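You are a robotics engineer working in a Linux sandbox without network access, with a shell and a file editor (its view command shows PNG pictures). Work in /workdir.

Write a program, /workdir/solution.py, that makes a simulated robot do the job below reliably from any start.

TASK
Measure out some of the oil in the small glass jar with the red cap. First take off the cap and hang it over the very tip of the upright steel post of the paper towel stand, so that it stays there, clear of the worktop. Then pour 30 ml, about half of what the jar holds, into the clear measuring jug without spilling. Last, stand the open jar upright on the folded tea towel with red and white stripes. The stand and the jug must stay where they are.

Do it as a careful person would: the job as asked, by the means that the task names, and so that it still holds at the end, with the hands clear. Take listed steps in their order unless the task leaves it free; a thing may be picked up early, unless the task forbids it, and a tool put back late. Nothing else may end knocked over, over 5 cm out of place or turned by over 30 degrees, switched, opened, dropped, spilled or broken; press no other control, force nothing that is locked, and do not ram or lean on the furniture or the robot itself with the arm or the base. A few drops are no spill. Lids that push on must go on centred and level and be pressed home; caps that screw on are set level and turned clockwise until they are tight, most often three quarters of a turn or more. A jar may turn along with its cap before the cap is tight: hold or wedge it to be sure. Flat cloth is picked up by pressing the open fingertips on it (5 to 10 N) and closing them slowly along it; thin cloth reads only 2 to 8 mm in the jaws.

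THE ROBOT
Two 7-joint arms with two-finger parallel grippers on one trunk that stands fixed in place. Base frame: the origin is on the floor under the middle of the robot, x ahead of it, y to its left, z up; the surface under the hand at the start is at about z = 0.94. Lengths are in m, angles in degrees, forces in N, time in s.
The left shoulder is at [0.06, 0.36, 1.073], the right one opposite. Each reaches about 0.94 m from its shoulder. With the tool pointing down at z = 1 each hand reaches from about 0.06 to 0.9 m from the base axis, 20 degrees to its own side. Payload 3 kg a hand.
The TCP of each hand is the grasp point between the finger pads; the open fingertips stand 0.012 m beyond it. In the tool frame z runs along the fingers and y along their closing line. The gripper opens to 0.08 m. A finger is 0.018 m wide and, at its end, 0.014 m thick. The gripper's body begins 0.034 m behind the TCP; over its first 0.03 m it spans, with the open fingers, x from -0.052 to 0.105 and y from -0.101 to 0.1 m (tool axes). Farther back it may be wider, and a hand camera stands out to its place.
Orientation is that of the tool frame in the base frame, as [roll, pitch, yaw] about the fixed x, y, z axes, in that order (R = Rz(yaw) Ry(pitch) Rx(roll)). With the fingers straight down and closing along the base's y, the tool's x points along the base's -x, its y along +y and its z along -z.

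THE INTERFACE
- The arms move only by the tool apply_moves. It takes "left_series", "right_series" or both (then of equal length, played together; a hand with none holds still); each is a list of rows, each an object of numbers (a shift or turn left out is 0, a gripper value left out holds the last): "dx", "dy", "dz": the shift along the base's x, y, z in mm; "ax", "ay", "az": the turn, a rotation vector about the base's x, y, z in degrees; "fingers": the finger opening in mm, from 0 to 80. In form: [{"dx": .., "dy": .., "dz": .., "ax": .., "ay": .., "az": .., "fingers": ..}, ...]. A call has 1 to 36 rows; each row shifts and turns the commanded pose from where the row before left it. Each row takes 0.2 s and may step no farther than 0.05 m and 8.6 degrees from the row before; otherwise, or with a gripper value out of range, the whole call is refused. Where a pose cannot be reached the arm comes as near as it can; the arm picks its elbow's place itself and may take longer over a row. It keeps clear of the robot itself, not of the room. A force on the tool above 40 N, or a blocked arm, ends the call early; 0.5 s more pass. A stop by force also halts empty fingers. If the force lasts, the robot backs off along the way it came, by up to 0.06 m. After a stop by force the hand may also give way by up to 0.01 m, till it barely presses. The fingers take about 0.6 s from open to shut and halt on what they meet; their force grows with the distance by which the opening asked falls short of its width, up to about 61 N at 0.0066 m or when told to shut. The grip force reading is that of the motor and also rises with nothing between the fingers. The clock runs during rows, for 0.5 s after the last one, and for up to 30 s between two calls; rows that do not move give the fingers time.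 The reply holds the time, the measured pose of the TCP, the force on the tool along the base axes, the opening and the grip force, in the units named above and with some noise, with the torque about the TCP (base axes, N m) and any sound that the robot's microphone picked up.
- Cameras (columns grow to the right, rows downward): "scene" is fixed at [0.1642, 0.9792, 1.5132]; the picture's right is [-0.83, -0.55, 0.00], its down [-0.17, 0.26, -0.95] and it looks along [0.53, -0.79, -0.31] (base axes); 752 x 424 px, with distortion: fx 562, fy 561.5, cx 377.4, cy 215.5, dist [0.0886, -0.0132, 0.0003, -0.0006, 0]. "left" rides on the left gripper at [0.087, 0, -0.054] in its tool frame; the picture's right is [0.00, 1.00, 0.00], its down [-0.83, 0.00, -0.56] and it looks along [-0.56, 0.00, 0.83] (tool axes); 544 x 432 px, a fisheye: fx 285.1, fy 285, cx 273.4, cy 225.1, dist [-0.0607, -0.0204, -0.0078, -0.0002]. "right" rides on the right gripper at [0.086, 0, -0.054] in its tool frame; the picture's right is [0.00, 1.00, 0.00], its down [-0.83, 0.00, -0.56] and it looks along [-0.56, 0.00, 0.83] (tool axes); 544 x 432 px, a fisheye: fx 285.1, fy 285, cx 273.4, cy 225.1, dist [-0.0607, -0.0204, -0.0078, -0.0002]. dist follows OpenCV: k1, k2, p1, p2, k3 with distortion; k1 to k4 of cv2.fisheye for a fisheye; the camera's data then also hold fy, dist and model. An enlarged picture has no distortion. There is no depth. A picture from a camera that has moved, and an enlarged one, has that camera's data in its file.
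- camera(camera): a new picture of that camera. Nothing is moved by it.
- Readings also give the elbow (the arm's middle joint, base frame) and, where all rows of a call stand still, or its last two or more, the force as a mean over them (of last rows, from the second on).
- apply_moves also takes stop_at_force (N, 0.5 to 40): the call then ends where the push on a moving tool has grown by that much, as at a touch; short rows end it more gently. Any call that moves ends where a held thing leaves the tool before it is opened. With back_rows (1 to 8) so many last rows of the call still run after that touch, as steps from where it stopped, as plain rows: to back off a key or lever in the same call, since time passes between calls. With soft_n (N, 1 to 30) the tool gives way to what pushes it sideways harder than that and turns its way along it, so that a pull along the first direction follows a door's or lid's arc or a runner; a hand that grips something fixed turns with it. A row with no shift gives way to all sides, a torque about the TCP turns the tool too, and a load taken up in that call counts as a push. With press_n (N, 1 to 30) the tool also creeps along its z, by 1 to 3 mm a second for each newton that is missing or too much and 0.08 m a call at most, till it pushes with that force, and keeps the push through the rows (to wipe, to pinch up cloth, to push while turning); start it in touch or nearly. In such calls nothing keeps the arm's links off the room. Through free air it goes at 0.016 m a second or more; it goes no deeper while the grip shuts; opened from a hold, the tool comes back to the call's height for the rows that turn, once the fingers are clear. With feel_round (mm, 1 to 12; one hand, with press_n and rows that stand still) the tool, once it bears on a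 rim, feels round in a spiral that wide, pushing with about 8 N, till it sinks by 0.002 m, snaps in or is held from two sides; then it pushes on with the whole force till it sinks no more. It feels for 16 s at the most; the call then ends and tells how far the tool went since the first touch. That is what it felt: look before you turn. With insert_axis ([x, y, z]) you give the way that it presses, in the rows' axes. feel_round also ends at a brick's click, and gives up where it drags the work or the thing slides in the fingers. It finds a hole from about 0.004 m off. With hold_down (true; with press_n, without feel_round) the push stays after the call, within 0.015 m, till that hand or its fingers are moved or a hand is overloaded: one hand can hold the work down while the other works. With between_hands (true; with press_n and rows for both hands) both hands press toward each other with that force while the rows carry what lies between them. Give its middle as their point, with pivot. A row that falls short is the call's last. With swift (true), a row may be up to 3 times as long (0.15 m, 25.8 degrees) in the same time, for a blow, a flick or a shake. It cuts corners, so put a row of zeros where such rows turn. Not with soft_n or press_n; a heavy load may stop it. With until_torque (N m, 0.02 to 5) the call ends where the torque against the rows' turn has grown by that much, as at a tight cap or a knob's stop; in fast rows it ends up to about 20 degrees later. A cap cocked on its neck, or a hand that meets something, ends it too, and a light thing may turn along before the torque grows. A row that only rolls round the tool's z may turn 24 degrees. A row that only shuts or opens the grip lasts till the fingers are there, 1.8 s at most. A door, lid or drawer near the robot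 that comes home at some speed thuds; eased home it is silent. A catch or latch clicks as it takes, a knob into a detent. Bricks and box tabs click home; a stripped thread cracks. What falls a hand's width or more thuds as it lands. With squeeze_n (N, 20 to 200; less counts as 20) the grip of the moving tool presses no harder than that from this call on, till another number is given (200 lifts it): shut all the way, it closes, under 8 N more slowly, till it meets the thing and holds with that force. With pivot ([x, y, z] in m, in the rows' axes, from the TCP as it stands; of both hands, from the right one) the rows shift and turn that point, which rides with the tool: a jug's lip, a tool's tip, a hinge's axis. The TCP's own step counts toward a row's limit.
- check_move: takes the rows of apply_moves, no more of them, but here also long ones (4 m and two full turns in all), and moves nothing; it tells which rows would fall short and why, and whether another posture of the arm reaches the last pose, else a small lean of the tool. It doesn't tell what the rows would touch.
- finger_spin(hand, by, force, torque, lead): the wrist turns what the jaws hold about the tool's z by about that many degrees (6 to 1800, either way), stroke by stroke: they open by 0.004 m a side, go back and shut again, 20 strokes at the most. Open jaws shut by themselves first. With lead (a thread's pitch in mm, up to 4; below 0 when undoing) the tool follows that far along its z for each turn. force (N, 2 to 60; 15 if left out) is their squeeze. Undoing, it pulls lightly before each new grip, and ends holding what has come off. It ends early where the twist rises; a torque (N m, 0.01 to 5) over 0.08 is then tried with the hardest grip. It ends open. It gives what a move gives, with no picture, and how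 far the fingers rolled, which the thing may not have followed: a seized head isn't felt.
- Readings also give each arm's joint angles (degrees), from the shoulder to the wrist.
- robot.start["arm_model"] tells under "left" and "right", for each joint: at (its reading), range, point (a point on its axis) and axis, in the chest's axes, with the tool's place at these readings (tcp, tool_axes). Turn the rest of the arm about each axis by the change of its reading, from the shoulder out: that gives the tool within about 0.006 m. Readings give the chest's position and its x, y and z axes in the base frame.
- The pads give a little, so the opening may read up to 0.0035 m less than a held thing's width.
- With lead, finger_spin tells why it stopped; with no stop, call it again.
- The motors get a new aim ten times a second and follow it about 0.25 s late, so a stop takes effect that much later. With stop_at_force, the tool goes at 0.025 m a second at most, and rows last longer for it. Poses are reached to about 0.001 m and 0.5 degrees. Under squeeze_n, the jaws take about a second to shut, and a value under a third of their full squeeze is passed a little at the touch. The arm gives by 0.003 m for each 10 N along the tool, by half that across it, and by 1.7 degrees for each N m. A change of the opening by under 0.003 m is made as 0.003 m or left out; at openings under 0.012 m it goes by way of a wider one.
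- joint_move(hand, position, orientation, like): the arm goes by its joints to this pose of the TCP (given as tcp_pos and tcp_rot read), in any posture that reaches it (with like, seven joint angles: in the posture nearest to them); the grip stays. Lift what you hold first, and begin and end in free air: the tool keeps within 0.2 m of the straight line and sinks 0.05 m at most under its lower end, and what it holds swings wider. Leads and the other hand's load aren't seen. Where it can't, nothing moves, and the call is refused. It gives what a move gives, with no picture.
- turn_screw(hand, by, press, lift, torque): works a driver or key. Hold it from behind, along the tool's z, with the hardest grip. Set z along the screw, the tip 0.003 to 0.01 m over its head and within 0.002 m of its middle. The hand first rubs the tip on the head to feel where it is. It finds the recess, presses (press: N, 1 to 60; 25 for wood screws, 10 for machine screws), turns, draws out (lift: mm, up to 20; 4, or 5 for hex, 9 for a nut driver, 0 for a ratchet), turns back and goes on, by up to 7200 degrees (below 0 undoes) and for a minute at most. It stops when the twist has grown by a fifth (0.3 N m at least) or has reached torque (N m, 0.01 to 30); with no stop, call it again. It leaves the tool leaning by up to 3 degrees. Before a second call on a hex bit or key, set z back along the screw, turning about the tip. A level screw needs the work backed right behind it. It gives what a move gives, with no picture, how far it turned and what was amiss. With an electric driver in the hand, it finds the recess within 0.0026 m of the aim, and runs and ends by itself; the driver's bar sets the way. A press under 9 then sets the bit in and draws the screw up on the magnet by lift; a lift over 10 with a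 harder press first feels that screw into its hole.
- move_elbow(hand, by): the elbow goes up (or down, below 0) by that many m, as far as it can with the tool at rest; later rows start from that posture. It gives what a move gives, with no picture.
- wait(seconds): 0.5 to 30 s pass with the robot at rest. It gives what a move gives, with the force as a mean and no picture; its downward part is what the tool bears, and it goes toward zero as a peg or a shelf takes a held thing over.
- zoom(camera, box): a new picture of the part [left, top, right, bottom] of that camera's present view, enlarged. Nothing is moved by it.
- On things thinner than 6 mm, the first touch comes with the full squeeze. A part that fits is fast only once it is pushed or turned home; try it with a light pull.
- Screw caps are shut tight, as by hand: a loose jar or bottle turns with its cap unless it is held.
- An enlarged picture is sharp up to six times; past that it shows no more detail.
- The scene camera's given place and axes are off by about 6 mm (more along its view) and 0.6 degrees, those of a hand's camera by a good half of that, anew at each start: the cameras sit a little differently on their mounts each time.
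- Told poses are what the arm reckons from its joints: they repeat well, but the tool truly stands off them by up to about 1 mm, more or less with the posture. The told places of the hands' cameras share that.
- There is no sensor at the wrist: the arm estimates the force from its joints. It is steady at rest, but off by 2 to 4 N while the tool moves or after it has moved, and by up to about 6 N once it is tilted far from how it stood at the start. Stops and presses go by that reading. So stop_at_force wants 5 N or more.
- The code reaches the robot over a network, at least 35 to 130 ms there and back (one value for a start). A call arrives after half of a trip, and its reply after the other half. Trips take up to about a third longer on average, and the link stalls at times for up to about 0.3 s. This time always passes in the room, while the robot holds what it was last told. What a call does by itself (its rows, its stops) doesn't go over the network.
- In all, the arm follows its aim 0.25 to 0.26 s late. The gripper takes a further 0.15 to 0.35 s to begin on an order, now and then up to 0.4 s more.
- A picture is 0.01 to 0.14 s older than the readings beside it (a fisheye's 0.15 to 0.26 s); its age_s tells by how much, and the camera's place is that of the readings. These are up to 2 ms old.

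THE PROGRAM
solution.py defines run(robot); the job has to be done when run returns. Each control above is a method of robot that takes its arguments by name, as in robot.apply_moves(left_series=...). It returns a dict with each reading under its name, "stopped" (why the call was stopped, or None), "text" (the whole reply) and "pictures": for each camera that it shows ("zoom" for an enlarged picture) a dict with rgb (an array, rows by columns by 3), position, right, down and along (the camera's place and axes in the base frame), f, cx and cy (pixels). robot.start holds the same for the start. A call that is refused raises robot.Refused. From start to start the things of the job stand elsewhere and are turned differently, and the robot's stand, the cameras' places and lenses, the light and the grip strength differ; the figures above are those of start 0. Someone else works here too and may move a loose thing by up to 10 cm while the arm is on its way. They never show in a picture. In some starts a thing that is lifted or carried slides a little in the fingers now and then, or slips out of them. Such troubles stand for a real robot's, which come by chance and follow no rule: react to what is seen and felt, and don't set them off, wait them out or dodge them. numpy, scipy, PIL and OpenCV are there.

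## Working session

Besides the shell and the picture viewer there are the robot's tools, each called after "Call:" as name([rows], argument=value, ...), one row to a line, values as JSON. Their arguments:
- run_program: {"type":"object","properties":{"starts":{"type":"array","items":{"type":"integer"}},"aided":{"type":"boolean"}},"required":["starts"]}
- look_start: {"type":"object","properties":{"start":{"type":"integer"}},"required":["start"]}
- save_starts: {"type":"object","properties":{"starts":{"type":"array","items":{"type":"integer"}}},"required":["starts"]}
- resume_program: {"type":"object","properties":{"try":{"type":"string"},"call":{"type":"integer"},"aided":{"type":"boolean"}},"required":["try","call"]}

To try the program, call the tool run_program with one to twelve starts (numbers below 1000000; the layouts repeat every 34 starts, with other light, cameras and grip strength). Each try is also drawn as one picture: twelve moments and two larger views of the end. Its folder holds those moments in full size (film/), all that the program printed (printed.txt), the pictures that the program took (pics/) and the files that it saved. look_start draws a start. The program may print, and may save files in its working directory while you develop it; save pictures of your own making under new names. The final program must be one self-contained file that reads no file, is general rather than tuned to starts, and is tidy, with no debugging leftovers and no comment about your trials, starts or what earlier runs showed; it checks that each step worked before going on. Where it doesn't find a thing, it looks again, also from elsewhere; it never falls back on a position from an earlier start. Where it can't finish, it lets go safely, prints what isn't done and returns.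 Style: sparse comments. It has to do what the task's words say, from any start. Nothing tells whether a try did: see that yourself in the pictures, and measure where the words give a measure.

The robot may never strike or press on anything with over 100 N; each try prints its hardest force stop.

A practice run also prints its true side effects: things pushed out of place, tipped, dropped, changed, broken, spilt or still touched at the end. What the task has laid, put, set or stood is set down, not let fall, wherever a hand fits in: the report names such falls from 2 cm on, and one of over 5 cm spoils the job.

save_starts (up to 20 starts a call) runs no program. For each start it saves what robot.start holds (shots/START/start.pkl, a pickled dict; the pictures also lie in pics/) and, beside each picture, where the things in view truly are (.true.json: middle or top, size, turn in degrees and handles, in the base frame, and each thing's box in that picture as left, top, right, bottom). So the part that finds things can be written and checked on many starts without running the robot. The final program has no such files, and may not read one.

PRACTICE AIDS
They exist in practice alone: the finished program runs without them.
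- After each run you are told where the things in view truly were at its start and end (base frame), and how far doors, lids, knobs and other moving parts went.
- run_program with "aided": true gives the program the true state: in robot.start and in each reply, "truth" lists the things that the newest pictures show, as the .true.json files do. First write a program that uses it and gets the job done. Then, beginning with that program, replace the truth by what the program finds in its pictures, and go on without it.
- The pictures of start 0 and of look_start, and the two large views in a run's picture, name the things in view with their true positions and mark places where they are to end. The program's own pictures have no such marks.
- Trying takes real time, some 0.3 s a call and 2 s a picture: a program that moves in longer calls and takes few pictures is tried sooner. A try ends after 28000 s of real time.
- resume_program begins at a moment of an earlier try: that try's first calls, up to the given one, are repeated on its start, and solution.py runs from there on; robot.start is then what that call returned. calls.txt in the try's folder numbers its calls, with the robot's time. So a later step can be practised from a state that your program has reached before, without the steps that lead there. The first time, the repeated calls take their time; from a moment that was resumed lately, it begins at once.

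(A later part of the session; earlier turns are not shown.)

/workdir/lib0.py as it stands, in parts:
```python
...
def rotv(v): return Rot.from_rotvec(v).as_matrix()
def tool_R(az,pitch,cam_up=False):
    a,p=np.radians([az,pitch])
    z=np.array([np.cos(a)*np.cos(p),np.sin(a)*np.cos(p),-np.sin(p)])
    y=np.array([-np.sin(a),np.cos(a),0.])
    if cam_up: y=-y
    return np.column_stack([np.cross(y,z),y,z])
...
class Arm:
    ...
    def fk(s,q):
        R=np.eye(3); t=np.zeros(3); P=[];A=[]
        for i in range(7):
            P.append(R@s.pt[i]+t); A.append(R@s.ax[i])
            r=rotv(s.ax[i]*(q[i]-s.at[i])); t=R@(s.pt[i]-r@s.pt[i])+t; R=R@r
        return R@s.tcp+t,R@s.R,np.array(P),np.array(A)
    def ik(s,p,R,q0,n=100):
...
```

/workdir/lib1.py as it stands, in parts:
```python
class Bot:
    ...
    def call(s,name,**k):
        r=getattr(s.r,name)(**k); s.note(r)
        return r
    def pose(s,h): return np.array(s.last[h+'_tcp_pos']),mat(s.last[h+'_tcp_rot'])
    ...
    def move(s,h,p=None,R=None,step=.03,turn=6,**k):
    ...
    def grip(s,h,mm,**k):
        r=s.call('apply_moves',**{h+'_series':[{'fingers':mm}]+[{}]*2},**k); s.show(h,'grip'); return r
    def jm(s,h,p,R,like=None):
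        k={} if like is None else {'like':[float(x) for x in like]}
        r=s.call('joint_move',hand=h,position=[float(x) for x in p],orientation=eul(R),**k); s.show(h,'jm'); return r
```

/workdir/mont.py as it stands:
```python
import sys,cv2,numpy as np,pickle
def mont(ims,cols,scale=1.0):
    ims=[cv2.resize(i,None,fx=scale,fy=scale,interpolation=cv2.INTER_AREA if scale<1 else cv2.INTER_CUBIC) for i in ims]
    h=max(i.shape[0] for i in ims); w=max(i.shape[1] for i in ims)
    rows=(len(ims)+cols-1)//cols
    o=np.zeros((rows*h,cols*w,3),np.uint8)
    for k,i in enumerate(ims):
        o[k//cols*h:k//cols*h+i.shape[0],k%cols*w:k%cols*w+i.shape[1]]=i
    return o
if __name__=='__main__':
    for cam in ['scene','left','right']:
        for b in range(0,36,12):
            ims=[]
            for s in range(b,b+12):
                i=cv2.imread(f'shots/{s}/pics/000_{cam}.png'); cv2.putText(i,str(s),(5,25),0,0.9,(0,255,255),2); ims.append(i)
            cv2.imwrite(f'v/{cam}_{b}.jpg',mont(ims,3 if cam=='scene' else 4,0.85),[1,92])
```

```bash
cd /workdir; ls runs/003_start0 runs/003_start0/*; cat runs/003_start0/calls.txt; head -c 3000 runs/003_start0/printed.txt
```

```text
runs/003_start0/calls.txt
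runs/003_start0/film.png
runs/003_start0/printed.txt
runs/003_start0/solution.py

runs/003_start0:
calls.txt
film
film.png
pics
printed.txt
solution.py

runs/003_start0/film:
00_0s.png
01_0s.png
02_6s.png
03_6s.png
04_6s.png
05_6s.png
06_11s.png
07_11s.png
08_11s.png
09_11s.png
10_12s.png
11_12s.png

runs/003_start0/pics:
000_left.json
000_left.png
000_right.json
000_right.png
000_scene.json
000_scene.png
001_zoom.json
001_zoom.png
002_zoom.json
002_zoom.png
003_zoom.json
003_zoom.png
004_zoom.json
004_zoom.png
009_right.json
009_right.png
010_zoom.json
010_zoom.png
011_zoom.json
011_zoom.png
014_right.json
014_right.png
015_zoom.json
015_zoom.png
016_scene.json
016_scene.png
1 0.1 s zoom
2 0.2 s zoom
3 0.3 s zoom
4 0.4 s zoom
5 2.2 s apply_moves
6 4.3 s apply_moves
7 6.5 s apply_moves
8 6.5 s camera
9 6.6 s zoom
10 6.7 s zoom
11 8.9 s apply_moves
12 11.2 s apply_moves
13 11.3 s camera
14 11.4 s zoom
15 11.5 s camera
[{'name': 'spice jar', 'centre': [0.558, 0.074, 0.991], 'size': [0.046, 0.046, 0.103], 'yaw': 145.0, 'tilt': 0, 'foot_top_z': [0.94, 1.043]}, {'name': 'lid', 'centre': [0.558, 0.074, 1.037], 'size': [0.039, 0.039, 0.018], 'yaw': 145.0, 'tilt': 0, 'foot_top_z': [1.028, 1.046]}, {'name': 'paper towel stand', 'centre': [0.634, -0.161, 1.097], 'size': [0.15, 0.15, 0.314], 'yaw': 150.0, 'tilt': 0, 'foot_top_z': [0.94, 1.254]}, {'name': 'measuring jug', 'centre': [0.55, 0.274, 1.012], 'size': [0.173, 0.12, 0.145], 'yaw': -116.0, 'tilt': 0, 'foot_top_z': [0.94, 1.085], 'handles': [[0.515, 0.201, 1.02]]}, {'name': 'folded tea towel', 'centre': [0.87, 0.37, 0.948], 'size': [0.166, 0.216, 0.017], 'yaw': 144.0, 'tilt': 0, 'foot_top_z': [0.94, 0.957]}]
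5.29 times; it has an f, cx and cy of its own
{'position': array([0.1642, 0.9792, 1.5132]), 'right': array([-0.8328, -0.5535,  0.    ]), 'down': array([-0.1736,  0.2613, -0.9495]), 'along': array([ 0.5256, -0.7908, -0.3137]), 'f': 2972.2, 'cx': -85.0, 'cy': -287.4, 'age_s': 0.098} (421, 752, 3)
move t 2.2 left [0.3505, 0.3503, 1.3498] [-179.9, 0.0, 180.0] F [1.7, 0.4, -0.6] T [-0.07, 0.12, 0.23] w 0.08 0.0 q [7.2, -40.4, -2.9, 113.6, -1.8, 106.7, 4.5] stop None
time_s: 2.2
left_tcp_pos: [0.3505, 0.3503, 1.3498]
left_tcp_rot: [-179.9, 0.0, 180.0]
left_contact_force: [1.7, 0.4, -0.6]
left_ft_torque: [-0.07, 0.12, 0.23]
left_grip_width: 0.08
left_finger_force: 0.0
left_joint angles: [7.2, -40.4, -2.9, 113.6, -1.8, 106.7, 4.5]
left_elbow: [-0.0812, 0.3821, 1.367]
right_tcp_pos: [0.4068, -0.0625, 1.3735]
right_tcp_rot: [-180.0, 0.0, 179.9]
right_contact_force: [-1.3, -1.2, -1.8]
right_ft_torque: [0.1, -0.1, -0.05]
right_grip_width: 0.08
right_finger_force: 0.0
right_joint angles: [30.4, -11.1, 8.6, 85.5, 1.7, 105.5, 39.3]
right_elbow: [0.07, -0.3399, 1.3992]
left joints allow a turn about the tool's z of: [330.0, -250.0]
chest position: [0.0002, -0.0002, 1.073]
chest axes: [[1.0, 0.0001, -0.0002], [-0.0001, 1.0, 0.0003], [0.0002, -0.0003, 1.0]]
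dict_keys(['stopped', 'text', 'time_s', 'left_tcp_pos', 'left_tcp_rot', 'left_contact_force', 'left_ft_torque', 'left_grip_width', 'left_finger_force', 'left_joint angles', 'left_elbow', 'right_tcp_pos', 'right_tcp_rot', 'right_contact_force', 'right_ft_torque', 'right_grip_width', 'right_finger_force', 'right_joint angles', 'right_elbow', "left joints allow a turn about the tool's z of", 'chest position', 'chest axes', 'truth', 'pictures']) dict_keys([])
move t 4.3 right [0.4001, 0.0, 1.2501] [-179.8, 40.0, -159.9] F [-1.5, -1.7, -0.1] T [0.17, 0.07, 0.11] w 0.08 0.0 q [31.6, -31.3, 16.2, 135.5, -15.0, 39.9, 36.7] stop None
move t 6.5 right [0.4976, 0.0518, 1.1009] [-179.8, 40.0, -159.9] F [-1.5, -0.6, 0.5] T [0.12, 0.04, -0.17] w 0.08 0.1 q [16.8, -4.5, 25.7, 131.0, -40.1, 20.1, 57.1] stop None
{'position': array([0.4041, 0.0174, 1.0866]), 'right': array([-0.3407,  0.9401, -0.0028]), 'down': array([0.2557, 0.0956, 0.962 ]), 'along': array([ 0.9047,  0.327 , -0.273 ]), 'f':
```

```bash
cd /workdir; cat > mm.py <<'E'
import sys,cv2,glob
from mont import mont
# usage: mm.py out cols scale files...
fs=sys.argv[4:]; ims=[]
for f in fs:
    i=cv2.imread(f); cv2.putText(i,'/'.join(f.split('/')[-3::2])[:-4],(3,16),0,0.5,(0,255,255),1); ims.append(i)
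cv2.imwrite(sys.argv[1],mont(ims,int(sys.argv[2]),float(sys.argv[3])),[1,93])
E
python3 mm.py v/a.jpg 3 0.9 runs/003_start0/pics/0{01,02,03,04,09,10,11,14,15}*.png
```

```text
(no output)
```

View /workdir/v/a.jpg

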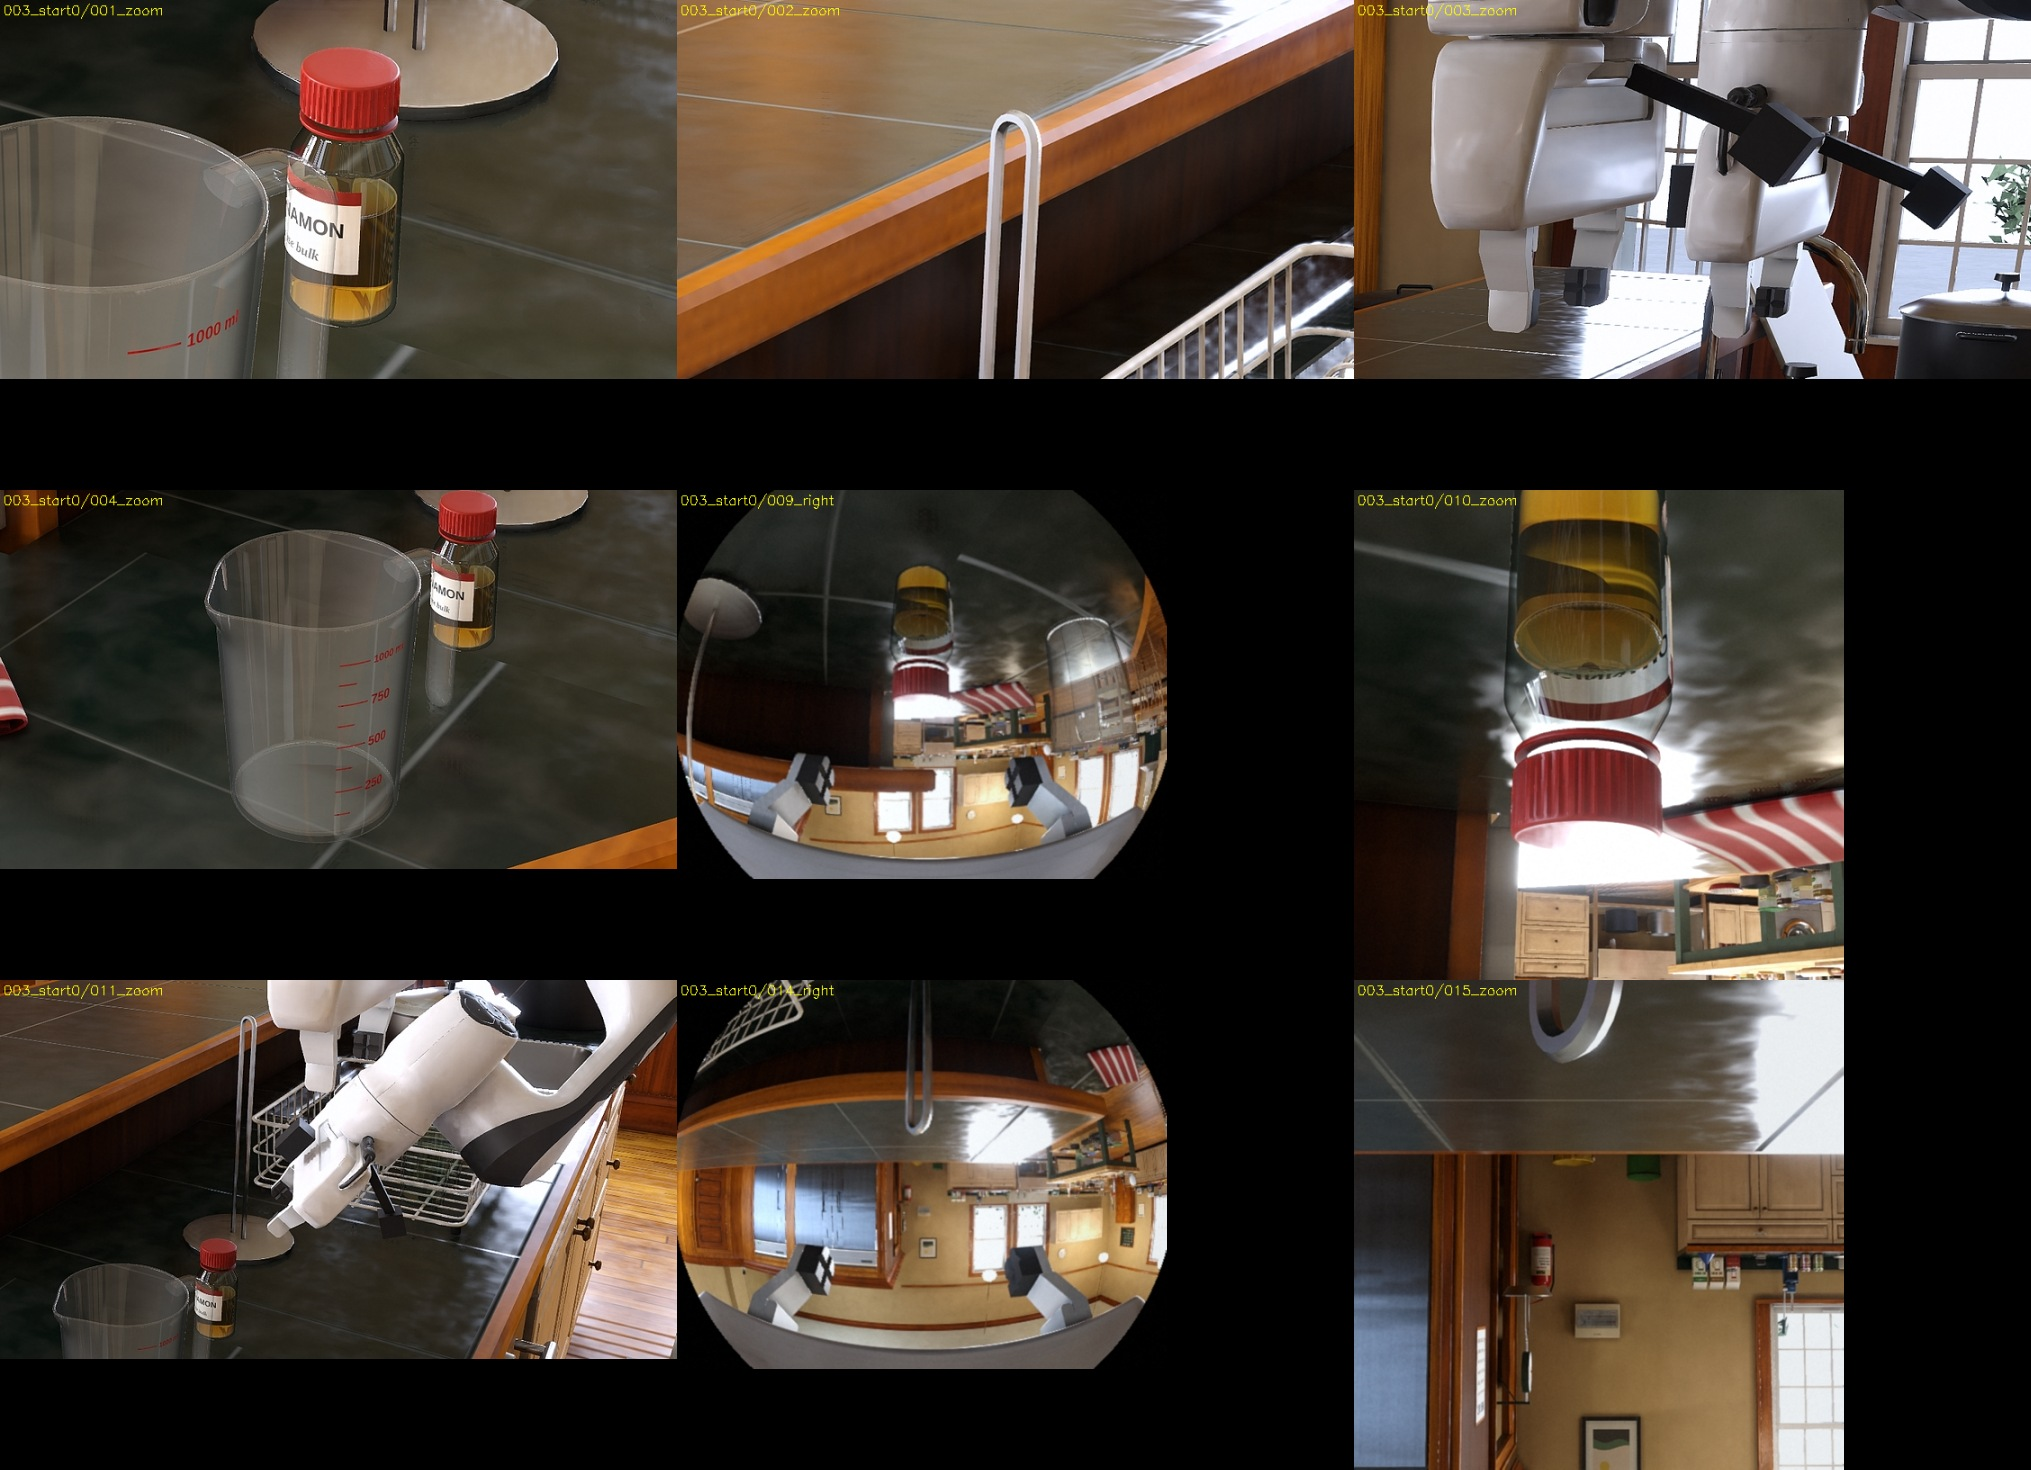

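```bash
cd /workdir; cat > kin.py <<'E'
import numpy as np
from scipy.spatial.transform import Rotation as Rot
# link, x, y, z (from the shoulder, all joints at zero and the tool down), radius
E
python3 - <<'E'
import pickle,numpy as np
from lib0 import *
np.set_printoptions(precision=3,suppress=True,linewidth=150)
d0=pickle.load(open('shots/0/start.pkl','rb'))
L=Arm(d0,'left'); Rr=Arm(d0,'right')
rng=np.random.default_rng(0)
for az in (-45,-70,-90):
  for up in (False,True):
    print('az',az,'camup',up)
    sols=[]
    for k in range(60):
        q=L.ik(np.array([.45,0,1.22]),tool_R(az,0,up),rng.uniform(L.lim[:,0],L.lim[:,1])*np.array([.5,.5,.5,1,1,1,1]))
        if q is not None:
            m=np.min(np.minimum(q-L.lim[:,0],L.lim[:,1]-q)); P=L.fk(q)[2]
            if P[3][2]>1.15: sols.append((m,q,P))
    for m,q,P in sorted(sols,key=lambda s:-s[0])[:5]: print(round(np.degrees(m)),np.degrees(q).round(),P[3],P[5])
E
```

```text
az -45 camup False
11 [-31. -70.  65. 147. 153.  46. -95.] [-0.146  0.148  1.212] [0.242 0.084 1.228]
11 [-30. -69.  65. 146. 153.  45. -97.] [-0.145  0.153  1.22 ] [0.242 0.085 1.231]
11 [ -28.  -64.   64.  146.  153.   43. -102.] [-0.141  0.168  1.244] [0.243 0.085 1.238]
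11 [ -27.  -63.   63.  146.  153.   43. -103.] [-0.14   0.173  1.251] [0.243 0.086 1.24 ]
9 [ -20.  -51.   58.  144.  155.   37. -117.] [-0.12   0.219  1.306] [0.248 0.091 1.26 ]
az -45 camup True
11 [-34. -78.  67. 148. 153.  50.  92.] [-0.146  0.126  1.171] [0.241 0.084 1.217]
10 [-24. -56.  61. 145. 154.  40.  70.] [-0.131  0.197  1.282] [0.245 0.088 1.25 ]
10 [-22. -54.  60. 145. 154.  39.  67.] [-0.126  0.206  1.293] [0.246 0.089 1.254]
8 [-18. -49.  57. 144. 156.  36.  60.] [-0.115  0.229  1.316] [0.25  0.092 1.264]
8 [-17. -47.  55. 144. 156.  35.  58.] [-0.109  0.239  1.325] [0.251 0.094 1.267]
az -70 camup False
33 [  70.  -28.  -30.  141.  125.   32. -144.] [0.07  0.455 1.385] [0.331 0.177 1.292]
32 [  64.  -27.  -24.  142.  125.   35. -142.] [0.057 0.442 1.389] [0.328 0.176 1.289]
32 [  56.  -26.  -18.  142.  125.   37. -140.] [0.045 0.429 1.392] [0.326 0.175 1.287]
31 [  51.  -25.  -14.  143.  125.   39. -138.] [0.037 0.42  1.393] [0.324 0.175 1.286]
31 [  37.  -24.   -2.  143.  125.   43. -135.] [0.017 0.396 1.395] [0.321 0.173 1.282]
az -70 camup True
33 [ 77. -30. -35. 141. 125.  29.  33.] [0.084 0.468 1.38 ] [0.334 0.178 1.294]
31 [ 50. -25. -13. 143. 125.  39.  42.] [0.036 0.418 1.393] [0.324 0.174 1.286]
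30 [ 27. -25.   8. 144. 126.  46.  48.] [0.003 0.377 1.394] [0.318 0.172 1.279]
30 [ 24. -25.  11. 144. 126.  47.  49.] [-0.002  0.37   1.394] [0.317 0.172 1.278]
29 [ 11. -27.  22. 145. 127.  52.  52.] [-0.019  0.344  1.389] [0.314 0.171 1.274]
az -90 camup False
36 [  95.  -38.  -56.  138.   88.   37. -127.] [0.143 0.51  1.351] [0.38  0.207 1.273]
36 [  96.  -38.  -57.  138.   88.   37. -127.] [0.145 0.512 1.349] [0.38  0.207 1.273]
35 [  77.  -26.  -44.  139.   95.   50. -127.] [0.097 0.457 1.383] [0.38  0.207 1.273]
35 [  67.  -23.  -36.  139.   98.   55. -126.] [0.082 0.435 1.39 ] [0.379 0.207 1.272]
35 [  51.  -19.  -22.  139.  101.   61. -126.] [0.063 0.405 1.396] [0.378 0.207 1.271]
az -90 camup True
36 [ 93. -35. -55. 138.  89.  40.  53.] [0.134 0.502 1.358] [0.38  0.207 1.274]
35 [ 69. -23. -38. 139.  97.  54.  53.] [0.084 0.439 1.389] [0.379 0.207 1.272]
35 [ 58. -21. -28. 139.  99.  59.  54.] [0.07  0.417 1.394] [0.379 0.207 1.272]
35 [ 51. -20. -23. 139. 100.  61.  54.] [0.064 0.406 1.396] [0.378 0.207 1.271]
35 [ 37. -18. -10. 139. 103.  65.  55.] [0.052 0.385 1.399] [0.378 0.207 1.27 ]
```

```bash
cd /workdir; cat > e2.py <<'E'
def tr(b,*names):
    b.call('camera',camera='scene')
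    for n in names or ('spice jar','lid'): print('   ',b.truth[n])
def zoom_at(b,cam,p,half):
    pic=b.r.start['pictures'][cam]
    d=np.array(p)-pic['position']; z=d@pic['along']
    u=pic['cx']+pic['f']*d@pic['right']/z; v=pic['cy']+pic['f']*d@pic['down']/z
    return b.call('zoom',camera=cam,box=[int(u-half*1.77),int(max(0,v-half)),int(u+half*1.77),int(v+half)])
def run(robot):
    b=Bot(robot)
    jar=np.array(b.truth['spice jar']['centre'])
    b.jm('left',[.42,.25,1.3],tool_R(-90,0),like=[51,-19,-22,139,101,61,-126])
    b.move('left',[.45,.16,1.2])
    R=tool_R(0,90)
    b.move('right',[jar[0],jar[1],1.12],R)
    b.call('camera',camera='right')
    b.move('right',[jar[0],jar[1],1.041],R)
    b.call('camera',camera='right')
    b.grip('right',0)
    zoom_at(b,'scene',jar+[0,0,.03],40)
    b.move('right',[jar[0],jar[1],1.27],R)
    b.move('right',[.45,0,1.27],R)
    tr(b)
    b.call('camera',camera='left')
    b.call('zoom',camera='left',box=[170,150,370,400])
    b.move('left',[.45,0,1.27-.101+.04])
    b.grip('left',0)
    b.call('camera',camera='left')
    zoom_at(b,'scene',[.45,0,1.25],70)
    tr(b)
    for k in range(8):
        R=rotv([0,0,np.radians(15)])@R
        b.move('right',None,R,turn=5)
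    tr(b)
    r=b.call('finger_spin',hand='right',by=-720,lead=-3,force=30); print(r['text'])
    tr(b)
    zoom_at(b,'scene',[.45,0,1.25],70)
E
cat lib0.py lib1.py e2.py > solution.py
```

```text
(no output)
```

Call:
run_program(starts=[24], aided=true)

```text
start 24: the program ran to its end; ended at 55 s after 30 calls; force stops 0; side effects: spice is still touched; spice/cap is still touched; picture: runs/004_start24/film.png
truly, at the start (base frame, m): spice jar middle [0.482, -0.079, 0.991], turned 96.0 degrees; lid middle [0.482, -0.079, 1.037], turned 96.0 degrees; paper towel stand middle [0.786, -0.054, 1.097], turned -11.0 degrees; measuring jug middle [0.59, 0.233, 1.012], turned 62.0 degrees; folded tea towel middle [0.95, 0.303, 0.948], turned 117.0 degrees
truly, at the end (base frame, m): spice jar middle [0.45, 0.0, 1.223], turned 104.0 degrees; lid middle [0.45, 0.0, 1.277], turned 147.0 degrees; paper towel stand middle [0.786, -0.054, 1.097], turned -11.0 degrees; measuring jug middle [0.59, 0.233, 1.012], turned 62.0 degrees; folded tea towel middle [0.95, 0.303, 0.948], turned 117.0 degrees
4, -0.16] w 0.0379 67.3 q [29.0, -4.4, 12.9, 94.0, 1.1, 90.3, 10.5] stop None
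move t 24.8 right [0.4503, -0.0002, 1.2714] [179.9, -0.2, -135.0] F [1.1, -0.4, -0.2] T [-0.16, -0.04, 0.07] w 0.0379 67.9 q [29.3, -4.2, 12.7, 93.8, 1.0, 90.5, -3.1] stop None
move t 26.3 right [0.4501, -0.0004, 1.2717] [-179.9, -0.2, -119.8] F [0.5, -1.0, 1.0] T [0.18, 0.06, -0.03] w 0.0379 68.1 q [29.6, -4.2, 12.4, 93.8, 0.7, 90.5, -18.1] stop None
move t 27.5 right [0.4503, -0.0004, 1.2716] [179.8, -0.3, -104.8] F [0.6, -0.5, 3.1] T [-0.07, -0.09, 0.01] w 0.0379 67.8 q [30.0, -4.1, 12.1, 93.6, 0.8, 90.7, -33.2] stop None
move t 28.9 right [0.4502, -0.0003, 1.2716] [-179.9, -0.1, -90.1] F [2.0, -0.8, 4.0] T [-0.27, 0.2, 0.0] w 0.0379 67.4 q [30.3, -4.3, 11.7, 94.0, 0.8, 90.2, -47.8] stop None
move t 30.5 right [0.4501, -0.0009, 1.2716] [-180.0, 0.0, -74.8] F [2.2, 0.5, 3.7] T [-0.47, 0.13, 0.02] w 0.0379 67.9 q [30.7, -4.4, 11.3, 94.0, 0.8, 90.3, -63.2] stop None
move t 31.8 right [0.4502, -0.0007, 1.2718] [179.8, 0.0, -60.5] F [2.5, -0.3, 5.0] T [-0.42, 0.04, -0.09] w 0.0379 67.8 q [31.1, -4.2, 11.0, 93.8, 0.8, 90.5, -77.5] stop None
    {'name': 'spice jar', 'centre': [0.45, 0.0, 1.221], 'size': [0.046, 0.046, 0.103], 'yaw': 104.0, 'tilt': 1, 'foot_top_z': [1.169, 1.273]}
    {'name': 'lid', 'centre': [0.449, 0.0, 1.268], 'size': [0.039, 0.039, 0.018], 'yaw': -144.0, 'tilt': 1, 'foot_top_z': [1.259, 1.278]}
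time_s: 54.8
left_tcp_pos: [0.4501, 0.0004, 1.2098]
left_tcp_rot: [-171.1, 89.7, 99.0]
left_contact_force: [-1.3, -0.1, -1.8]
left_ft_torque: [-0.36, -0.4, 0.61]
left_grip_width: 0.0442
left_finger_force: 62.0
left_joint angles: [41.0, -17.8, -13.8, 139.7, 102.3, 64.3, -126.1]
left_elbow: [0.0581, 0.388, 1.3982]
right_tcp_pos: [0.4507, -0.0002, 1.2796]
right_tcp_rot: [179.4, -0.2, 49.7]
right_contact_force: [0.5, -1.3, 0.6]
right_ft_torque: [0.07, -0.08, 0.02]
right_grip_width: 0.0384
right_finger_force: 26.9
right_joint angles: [31.6, -4.0, 10.7, 92.5, 0.2, 91.2, -187.4]
right_elbow: [0.1019, -0.3159, 1.3941]
chest position: [-0.0, -0.0001, 1.0729]
chest axes: [[1.0, 0.0, 0.0], [0.0, 1.0, 0.0], [0.0, 0.0, 1.0]]
fingers rolled: -290.0
strokes: 3
stopped: it has come off its thread and is still held
    {'name': 'spice jar', 'centre': [0.45, 0.0, 1.223], 'size': [0.046, 0.046, 0.103], 'yaw': 104.0, 'tilt': 0, 'foot_top_z': [1.171, 1.274]}
    {'name': 'lid', 'centre': [0.45, 0.0, 1.277], 'size': [0.039, 0.039, 0.018], 'yaw': 147.0, 'tilt': 1, 'foot_top_z': [1.268, 1.287]}
```

```bash
cd /workdir; cut -c1-230 runs/004_start24/printed.txt | head -20; ls runs/004_start24/pics | grep png; python3 mm.py v/a.jpg 3 0.85 $(ls runs/004_start24/pics/*{right,left,zoom}.png | grep -v 000_ | sort)
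```

```text
solution.py:80: UserWarning: Gimbal lock detected. Setting third angle to zero since it is not possible to uniquely determine all angles.
  b.jm('left',[.42,.25,1.3],tool_R(-90,0),like=[51,-19,-22,139,101,61,-126])
jm t 4.2 left [0.4205, 0.2498, 1.3001] [90.1, 89.8, 0.3] F [0.1, -0.4, -1.4] T [-0.56, -0.27, 0.38] w 0.0801 0.1 q [23.6, -39.1, -31.5, 142.6, 71.2, 85.8, -107.1] stop None
move t 5.8 left [0.4493, 0.1595, 1.1999] [84.6, 89.8, -5.4] F [-0.2, -1.2, -0.3] T [-0.39, -0.09, 0.6] w 0.0801 0.1 q [31.2, -26.6, -28.0, 147.3, 83.0, 78.5, -123.6] stop None
move t 9.3 right [0.4821, -0.0798, 1.1197] [180.0, 0.0, 179.9] F [0.0, 0.6, 0.2] T [-0.12, -0.09, -0.06] w 0.0801 0.1 q [25.8, -8.9, 7.4, 121.4, 1.2, 67.5, 32.7] stop None
move t 10.7 right [0.4818, -0.0789, 1.0413] [180.0, 0.0, 179.9] F [2.2, 0.3, 0.4] T [-0.11, 0.12, 0.05] w 0.0801 0.1 q [25.6, -5.0, 8.0, 129.0, 0.8, 55.9, 33.2] stop None
grip t 12.8 right [0.4821, -0.0792, 1.0411] [180.0, 0.1, 179.9] F [2.0, 1.7, 0.4] T [-0.24, 0.07, 0.01] w 0.0379 67.9 q [25.6, -5.0, 7.9, 129.1, 0.8, 55.8, 33.2] stop None
move t 15.2 right [0.4823, -0.0787, 1.2694] [-179.9, 0.0, 179.8] F [2.2, -0.8, -3.7] T [-0.1, 0.17, 0.03] w 0.0379 68.1 q [24.6, -8.7, 8.2, 99.1, 1.2, 89.5, 32.9] stop None
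move t 16.4 right [0.4498, -0.0008, 1.2703] [-180.0, 0.1, -179.7] F [-0.3, -1.3, -1.4] T [0.04, -0.11, 0.05] w 0.0379 68.3 q [28.3, -4.5, 13.6, 94.3, 1.0, 90.0, 41.6] stop None
    {'name': 'spice jar', 'centre': [0.45, 0.0, 1.221], 'size': [0.046, 0.046, 0.103], 'yaw': 97.0, 'tilt': 1, 'foot_top_z': [1.17, 1.273]}
    {'name': 'lid', 'centre': [0.45, 0.0, 1.267], 'size': [0.039, 0.039, 0.018], 'yaw': 97.0, 'tilt': 1, 'foot_top_z': [1.258, 1.277]}
move t 18.6 left [0.4501, 0.0009, 1.2086] [119.5, 89.9, 29.5] F [-1.3, 2.0, -0.3] T [-0.35, -0.29, 0.6] w 0.0801 0.0 q [41.1, -17.7, -13.9, 139.8, 102.5, 64.5, -126.6] stop None
grip t 20.5 left [0.4499, 0.0009, 1.2085] [-31.8, 90.0, -121.7] F [-2.0, 1.7, -1.0] T [-0.42, -0.3, 0.66] w 0.0447 66.3 q [41.1, -17.7, -13.9, 139.9, 102.5, 64.5, -126.5] stop None
    {'name': 'spice jar', 'centre': [0.45, 0.0, 1.221], 'size': [0.046, 0.046, 0.103], 'yaw': 97.0, 'tilt': 1, 'foot_top_z': [1.17, 1.273]}
    {'name': 'lid', 'centre': [0.45, 0.0, 1.267], 'size': [0.039, 0.039, 0.018], 'yaw': 97.0, 'tilt': 1, 'foot_top_z': [1.258, 1.277]}
move t 22.1 right [0.4502, -0.0001, 1.2706] [179.8, 0.2, -166.7] F [1.1, 0.4, -1.8] T [-0.04, -0.07, -0.84] w 0.0379 67.6 q [28.6, -4.5, 13.3, 94.4, 1.1, 89.8, 28.6] stop None
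move t 23.6 right [0.4501, -0.0005, 1.2713] [179.9, 0.0, -148.6] F [-0.6, 0.8, 1.0] T [-0.2, -0.14, -0.16] w 0.0379 67.3 q [29.0, -4.4, 12.9, 94.0, 1.1, 90.3, 10.5] stop None
move t 24.8 right [0.4503, -0.0002, 1.2714] [179.9, -0.2, -135.0] F [1.1, -0.4, -0.2] T [-0.16, -0.04, 0.07] w 0.0379 67.9 q [29.3, -4.2, 12.7, 93.8, 1.0, 90.5, -3.1] stop None
move t 26.3 right [0.4501, -0.0004, 1.2717] [-179.9, -0.2, -119.8] F [0.5, -1.0, 1.0] T [0.18, 0.06, -0.03] w 0.0379 68.1 q [29.6, -4.2, 12.4, 93.8, 0.7, 90.5, -18.1] stop None
move t 27.5 right [0.4503, -0.0004, 1.2716] [179.8, -0.3, -104.8] F [0.6, -0.5, 3.1] T [-0.07, -0.09, 0.01] w 0.0379 67.8 q [30.0, -4.1, 12.1, 93.6, 0.8, 90.7, -33.2] stop None
000_left.png
000_right.png
000_scene.png
005_right.png
007_right.png
010_zoom.png
013_scene.png
014_left.png
015_zoom.png
018_left.png
019_zoom.png
020_scene.png
031_scene.png
034_scene.png
035_zoom.png
```

View /workdir/v/a.jpg

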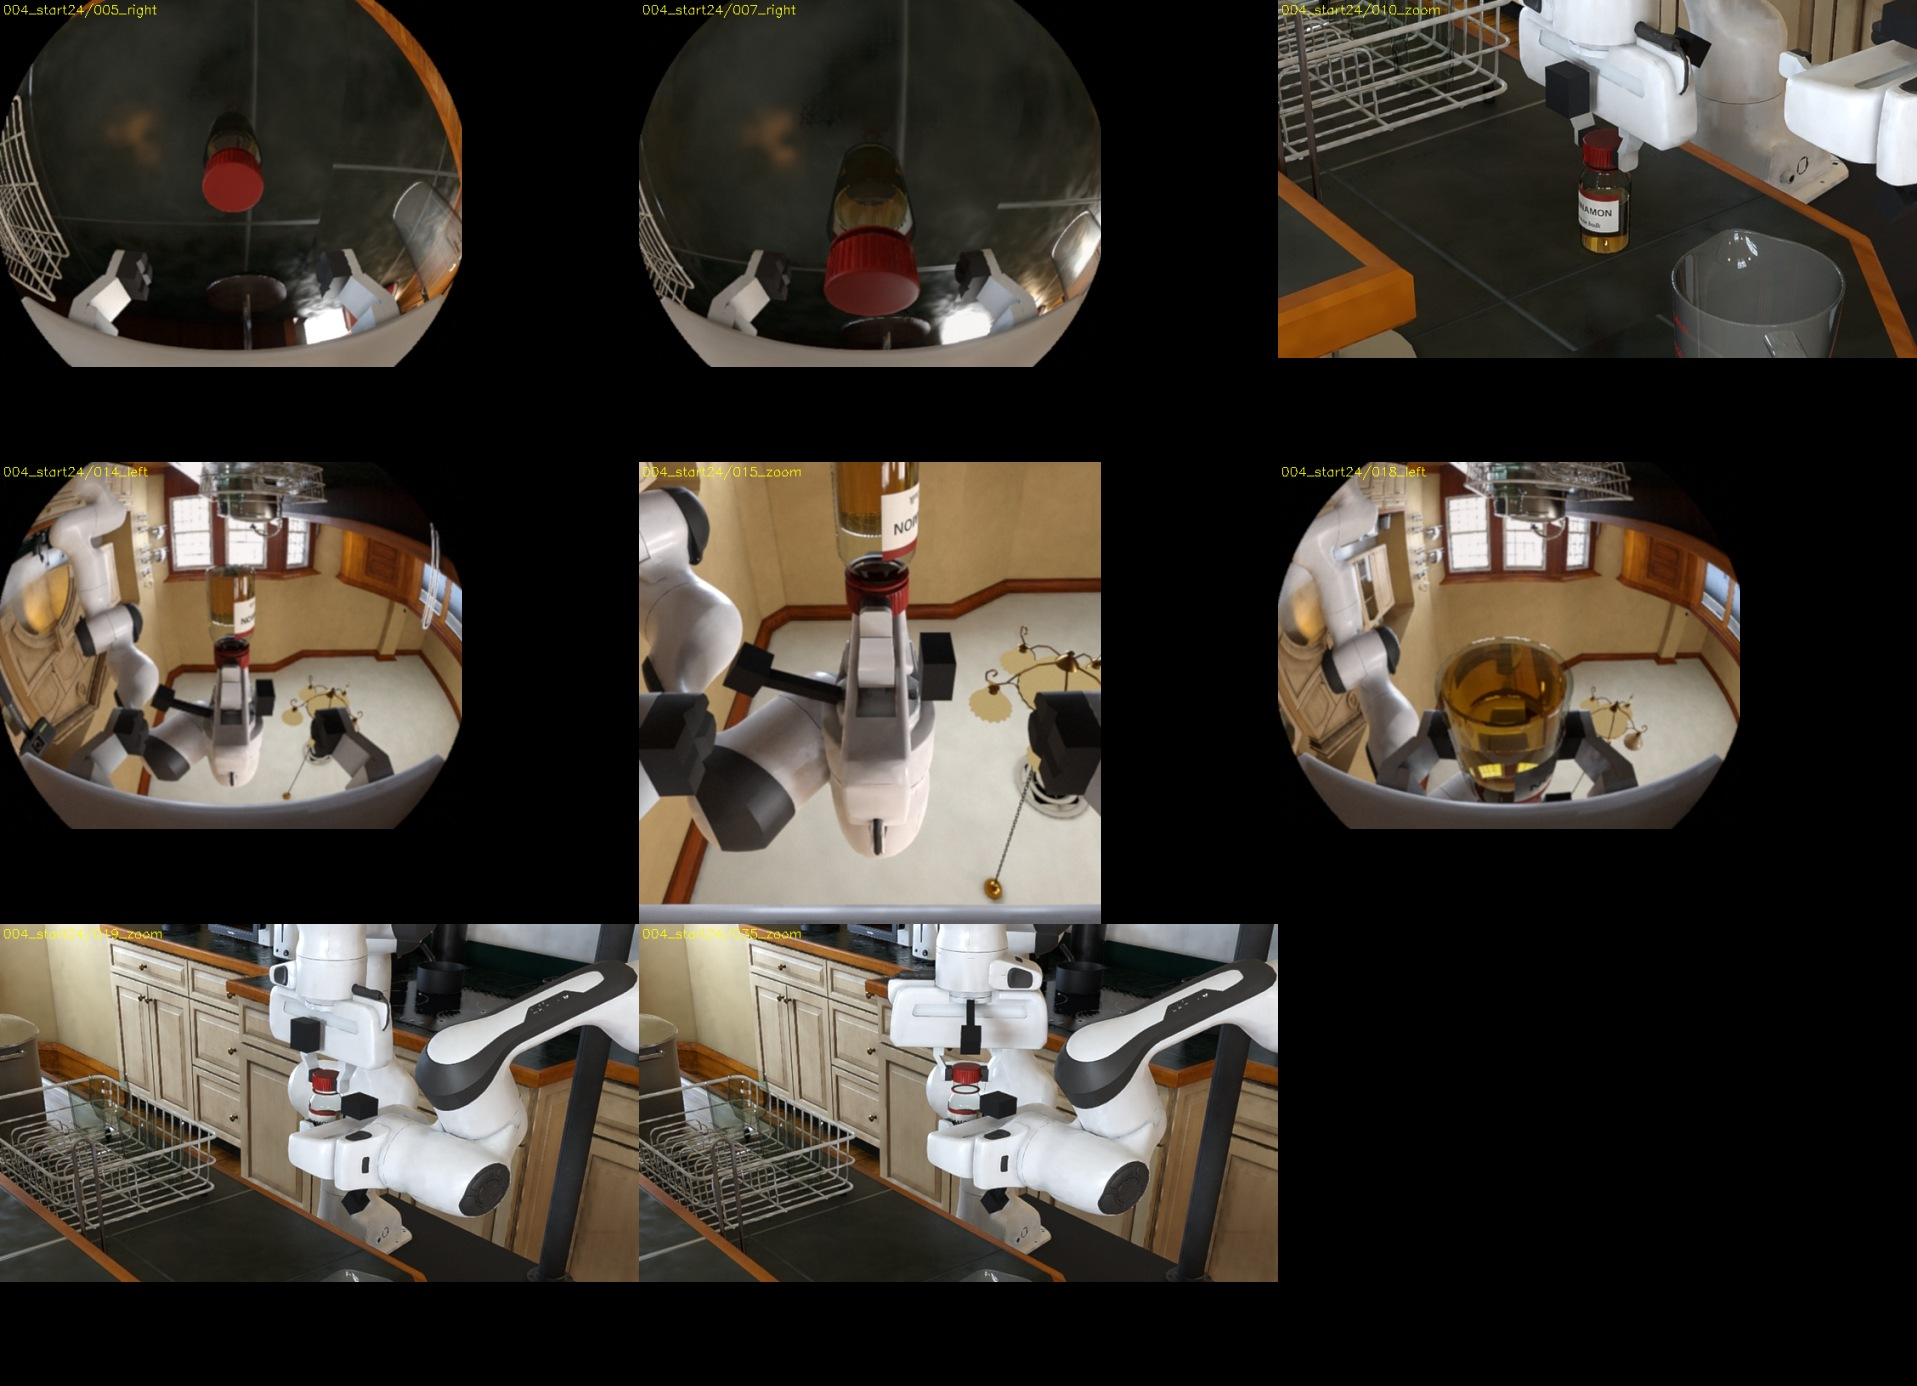

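```bash
cd /workdir; cat runs/004_start24/calls.txt | tr '\n' ';'; cat > e3.py <<'E'
def tr(b,*names):
    b.call('camera',camera='scene')
    for n in names or ('spice jar','lid'): print('   ',b.truth[n])
def zoom_at(b,cam,p,half):
    pic=b.call('camera',camera='scene')['pictures']['scene']
    d=np.array(p)-pic['position']; z=d@pic['along']
    u=pic['cx']+pic['f']*d@pic['right']/z; v=pic['cy']+pic['f']*d@pic['down']/z
    return b.call('zoom',camera=cam,box=[int(u-half*1.77),int(max(0,v-half)),int(u+half*1.77),int(v+half)])
def run(robot):
    b=Bot(robot)
    b.grip('left',80)
    b.move('left',[.43,.2,1.25])
    tr(b)
    b.move('right',[.48,-.1,1.06],tool_R(-60,90))
    b.move('right',[.48,-.1,1.03],stop_at_force=6,step=.003)
    tr(b)
    p,R=b.pose('right')
    for k in range(8):
        R=rotv([0,0,np.radians(20)])@R
        b.move('right',None,R,turn=10)
        if k%2: tr(b)
    r=b.call('finger_spin',hand='right',by=-720,lead=-3,force=20); print(r['text'][-150:])
    tr(b)
    zoom_at(b,'scene',[.48,-.1,1.03],35)
E
cat lib0.py lib1.py e3.py > solution.py
```

```text
1 4.2 s joint_move;2 5.8 s apply_moves;3 9.3 s apply_moves;4 9.4 s camera;5 10.7 s apply_moves;6 10.8 s camera;7 12.8 s apply_moves;8 12.9 s zoom;9 15.2 s apply_moves;10 16.4 s apply_moves;11 16.5 s camera;12 16.7 s camera;13 16.8 s zoom;14 18.6 s apply_moves;15 20.5 s apply_moves;16 20.6 s camera;17 20.8 s zoom;18 20.9 s camera;19 22.1 s apply_moves;20 23.6 s apply_moves;21 24.8 s apply_moves;22 26.3 s apply_moves;23 27.5 s apply_moves;24 28.9 s apply_moves;25 30.5 s apply_moves;26 31.8 s apply_moves;27 31.9 s camera;28 54.8 s finger_spin;29 54.9 s camera;30 55.0 s zoom;
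```

Call:
resume_program(try="runs/004_start24", call=26, aided=true)

```text
start 24: the program ran to its end; ended at 62 s after 22 calls; force stops 0; side effects: spice/cap is still touched; picture: runs/005_start24/film.png
truly, at the start (base frame, m): spice jar middle [0.482, -0.079, 0.991], turned 96.0 degrees; lid middle [0.482, -0.079, 1.037], turned 96.0 degrees; paper towel stand middle [0.786, -0.054, 1.097], turned -11.0 degrees; measuring jug middle [0.59, 0.233, 1.012], turned 62.0 degrees; folded tea towel middle [0.95, 0.303, 0.948], turned 117.0 degrees
truly, at the end (base frame, m): spice jar middle [0.479, -0.099, 0.997], turned -156.0 degrees; lid middle [0.479, -0.1, 1.045], turned -44.0 degrees; paper towel stand middle [0.786, -0.054, 1.097], turned -11.0 degrees; measuring jug middle [0.59, 0.233, 1.012], turned 62.0 degrees; folded tea towel middle [0.95, 0.303, 0.948], turned 117.0 degrees; drinking glass middle [0.447, -0.43, 1.022], turned 180.0 degrees; drinking glass middle [0.447, -0.52, 1.023], turned 180.0 degrees
tilt': 1, 'foot_top_z': [0.94, 1.043]}
    {'name': 'lid', 'centre': [0.48, -0.1, 1.039], 'size': [0.039, 0.039, 0.018], 'yaw': 76.0, 'tilt': 1, 'foot_top_z': [1.03, 1.048]}
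move t 48.3 right [0.4806, -0.1003, 1.0423] [179.6, -0.1, -179.7] F [0.3, -0.1, 1.6] T [-0.07, -0.02, 0.05] w 0.0379 68.1 q [21.3, -7.4, 10.1, 131.5, 2.0, 55.7, 29.9] stop None
move t 49.4 right [0.4805, -0.1003, 1.0423] [180.0, 0.3, -160.0] F [2.1, -0.9, -0.8] T [0.04, 0.09, 0.11] w 0.0379 68.0 q [22.3, -7.4, 9.2, 131.6, 1.3, 55.5, 10.7] stop None
    {'name': 'spice jar', 'centre': [0.481, -0.1, 0.992], 'size': [0.046, 0.046, 0.103], 'yaw': 5.0, 'tilt': 1, 'foot_top_z': [0.94, 1.044]}
    {'name': 'lid', 'centre': [0.48, -0.099, 1.039], 'size': [0.039, 0.039, 0.018], 'yaw': 117.0, 'tilt': 1, 'foot_top_z': [1.03, 1.048]}
move t 50.7 right [0.4803, -0.1003, 1.0423] [179.9, -0.1, -139.6] F [0.0, -2.6, 0.9] T [0.08, -0.08, 0.14] w 0.0379 67.6 q [23.4, -7.2, 8.1, 131.3, 1.3, 56.0, -9.7] stop None
move t 51.7 right [0.4807, -0.1001, 1.0423] [179.8, -0.2, -119.7] F [0.0, -1.2, -0.3] T [0.01, -0.11, 0.03] w 0.0379 68.6 q [24.4, -7.1, 7.1, 131.2, 1.1, 56.1, -29.5] stop None
    {'name': 'spice jar', 'centre': [0.48, -0.1, 0.992], 'size': [0.046, 0.046, 0.103], 'yaw': 45.0, 'tilt': 1, 'foot_top_z': [0.94, 1.044]}
    {'name': 'lid', 'centre': [0.48, -0.099, 1.039], 'size': [0.039, 0.039, 0.018], 'yaw': 157.0, 'tilt': 1, 'foot_top_z': [1.03, 1.048]}
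move t 52.9 right [0.4811, -0.0998, 1.0423] [179.8, 0.2, -99.7] F [1.2, -1.3, 1.1] T [0.11, 0.02, 0.06] w 0.0379 68.0 q [25.5, -7.1, 6.0, 131.3, 1.3, 55.8, -49.5] stop None
move t 53.9 right [0.4808, -0.0999, 1.0423] [179.8, 0.3, -79.8] F [0.1, -0.8, -0.1] T [0.02, -0.14, 0.05] w 0.0379 68.1 q [26.5, -7.1, 5.0, 131.2, 1.2, 55.9, -69.4] stop None
    {'name': 'spice jar', 'centre': [0.48, -0.099, 0.992], 'size': [0.046, 0.046, 0.103], 'yaw': 85.0, 'tilt': 1, 'foot_top_z': [0.94, 1.044]}
    {'name': 'lid', 'centre': [0.48, -0.099, 1.039], 'size': [0.039, 0.039, 0.018], 'yaw': -163.0, 'tilt': 1, 'foot_top_z': [1.03, 1.048]}
hest axes: [[1.0, 0.0, 0.0], [0.0, 1.0, 0.0], [0.0, 0.0, 1.0]]
fingers rolled: -120.0
strokes: 2
stopped: it has come off its thread and is still held
    {'name': 'spice jar', 'centre': [0.478, -0.099, 0.998], 'size': [0.046, 0.046, 0.103], 'yaw': -156.0, 'tilt': 1, 'foot_top_z': [0.946, 1.05]}
    {'name': 'lid', 'centre': [0.479, -0.1, 1.045], 'size': [0.039, 0.039, 0.018], 'yaw': -44.0, 'tilt': 1, 'foot_top_z': [1.036, 1.055]}
```

```bash
cd /workdir; cat >> lib1.py <<'E'
def tr(b,*names):
    b.call('camera',camera='scene')
    for n in names or ('spice jar','lid'): print('   ',b.truth[n])
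def zoom_at(b,cam,p,half):
    pic=b.call('camera',camera='scene')['pictures']['scene']
    d=np.array(p)-pic['position']; z=d@pic['along']
    u=pic['cx']+pic['f']*d@pic['right']/z; v=pic['cy']+pic['f']*d@pic['down']/z
    return b.call('zoom',camera=cam,box=[int(u-half*1.77),int(max(0,v-half)),int(u+half*1.77),int(v+half)])
E
cat > e4.py <<'E'
def run(robot):
    b=Bot(robot)
    p,R=b.pose('right')
    b.move('right',p+[0,0,.02])
    tr(b)
    b.call('camera',camera='right')
    b.move('right',p+[0,0,-.015],stop_at_force=5,step=.002)
    tr(b)
    b.grip('right',70)
    tr(b)
    b.move('right',p+[0,0,.03])
    b.move('right',None,tool_R(150,90),turn=8)
    b.move('right',None,tool_R(70,90),turn=8)
    b.move('right',None,tool_R(70,35))
    c=np.array(b.truth['lid']['centre'])
    b.move('right',c+[0,0,.002])
    b.grip('right',0,squeeze_n=30)
    b.call('camera',camera='right')
    zoom_at(b,'scene',c,50)
    b.move('right',c+[0,0,.04],step=.005)
    tr(b)
    b.move('right',[.55,-.15,1.33],tool_R(23,35))
    st=np.array(b.truth['paper towel stand']['centre'])
    b.move('right',[st[0],st[1],1.29],tool_R(23,35))
    b.call('camera',camera='right')
    b.call('zoom',camera='right',box=[200,200,350,380])
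    b.move('right',[st[0],st[1],1.24],stop_at_force=5,step=.002)
    b.call('camera',camera='right')
    tr(b,'lid','paper towel stand')
    b.grip('right',60)
    tr(b,'lid','paper towel stand')
    p,R=b.pose('right')
    b.move('right',p-.08*R[:,2])
    b.call('camera',camera='right')
    zoom_at(b,'scene',[st[0],st[1],1.25],35)
    tr(b,'lid','paper towel stand')
    b.move('right',[.5,-.25,1.33])
E
cat lib0.py lib1.py e4.py > solution.py
```

```text
(no output)
```

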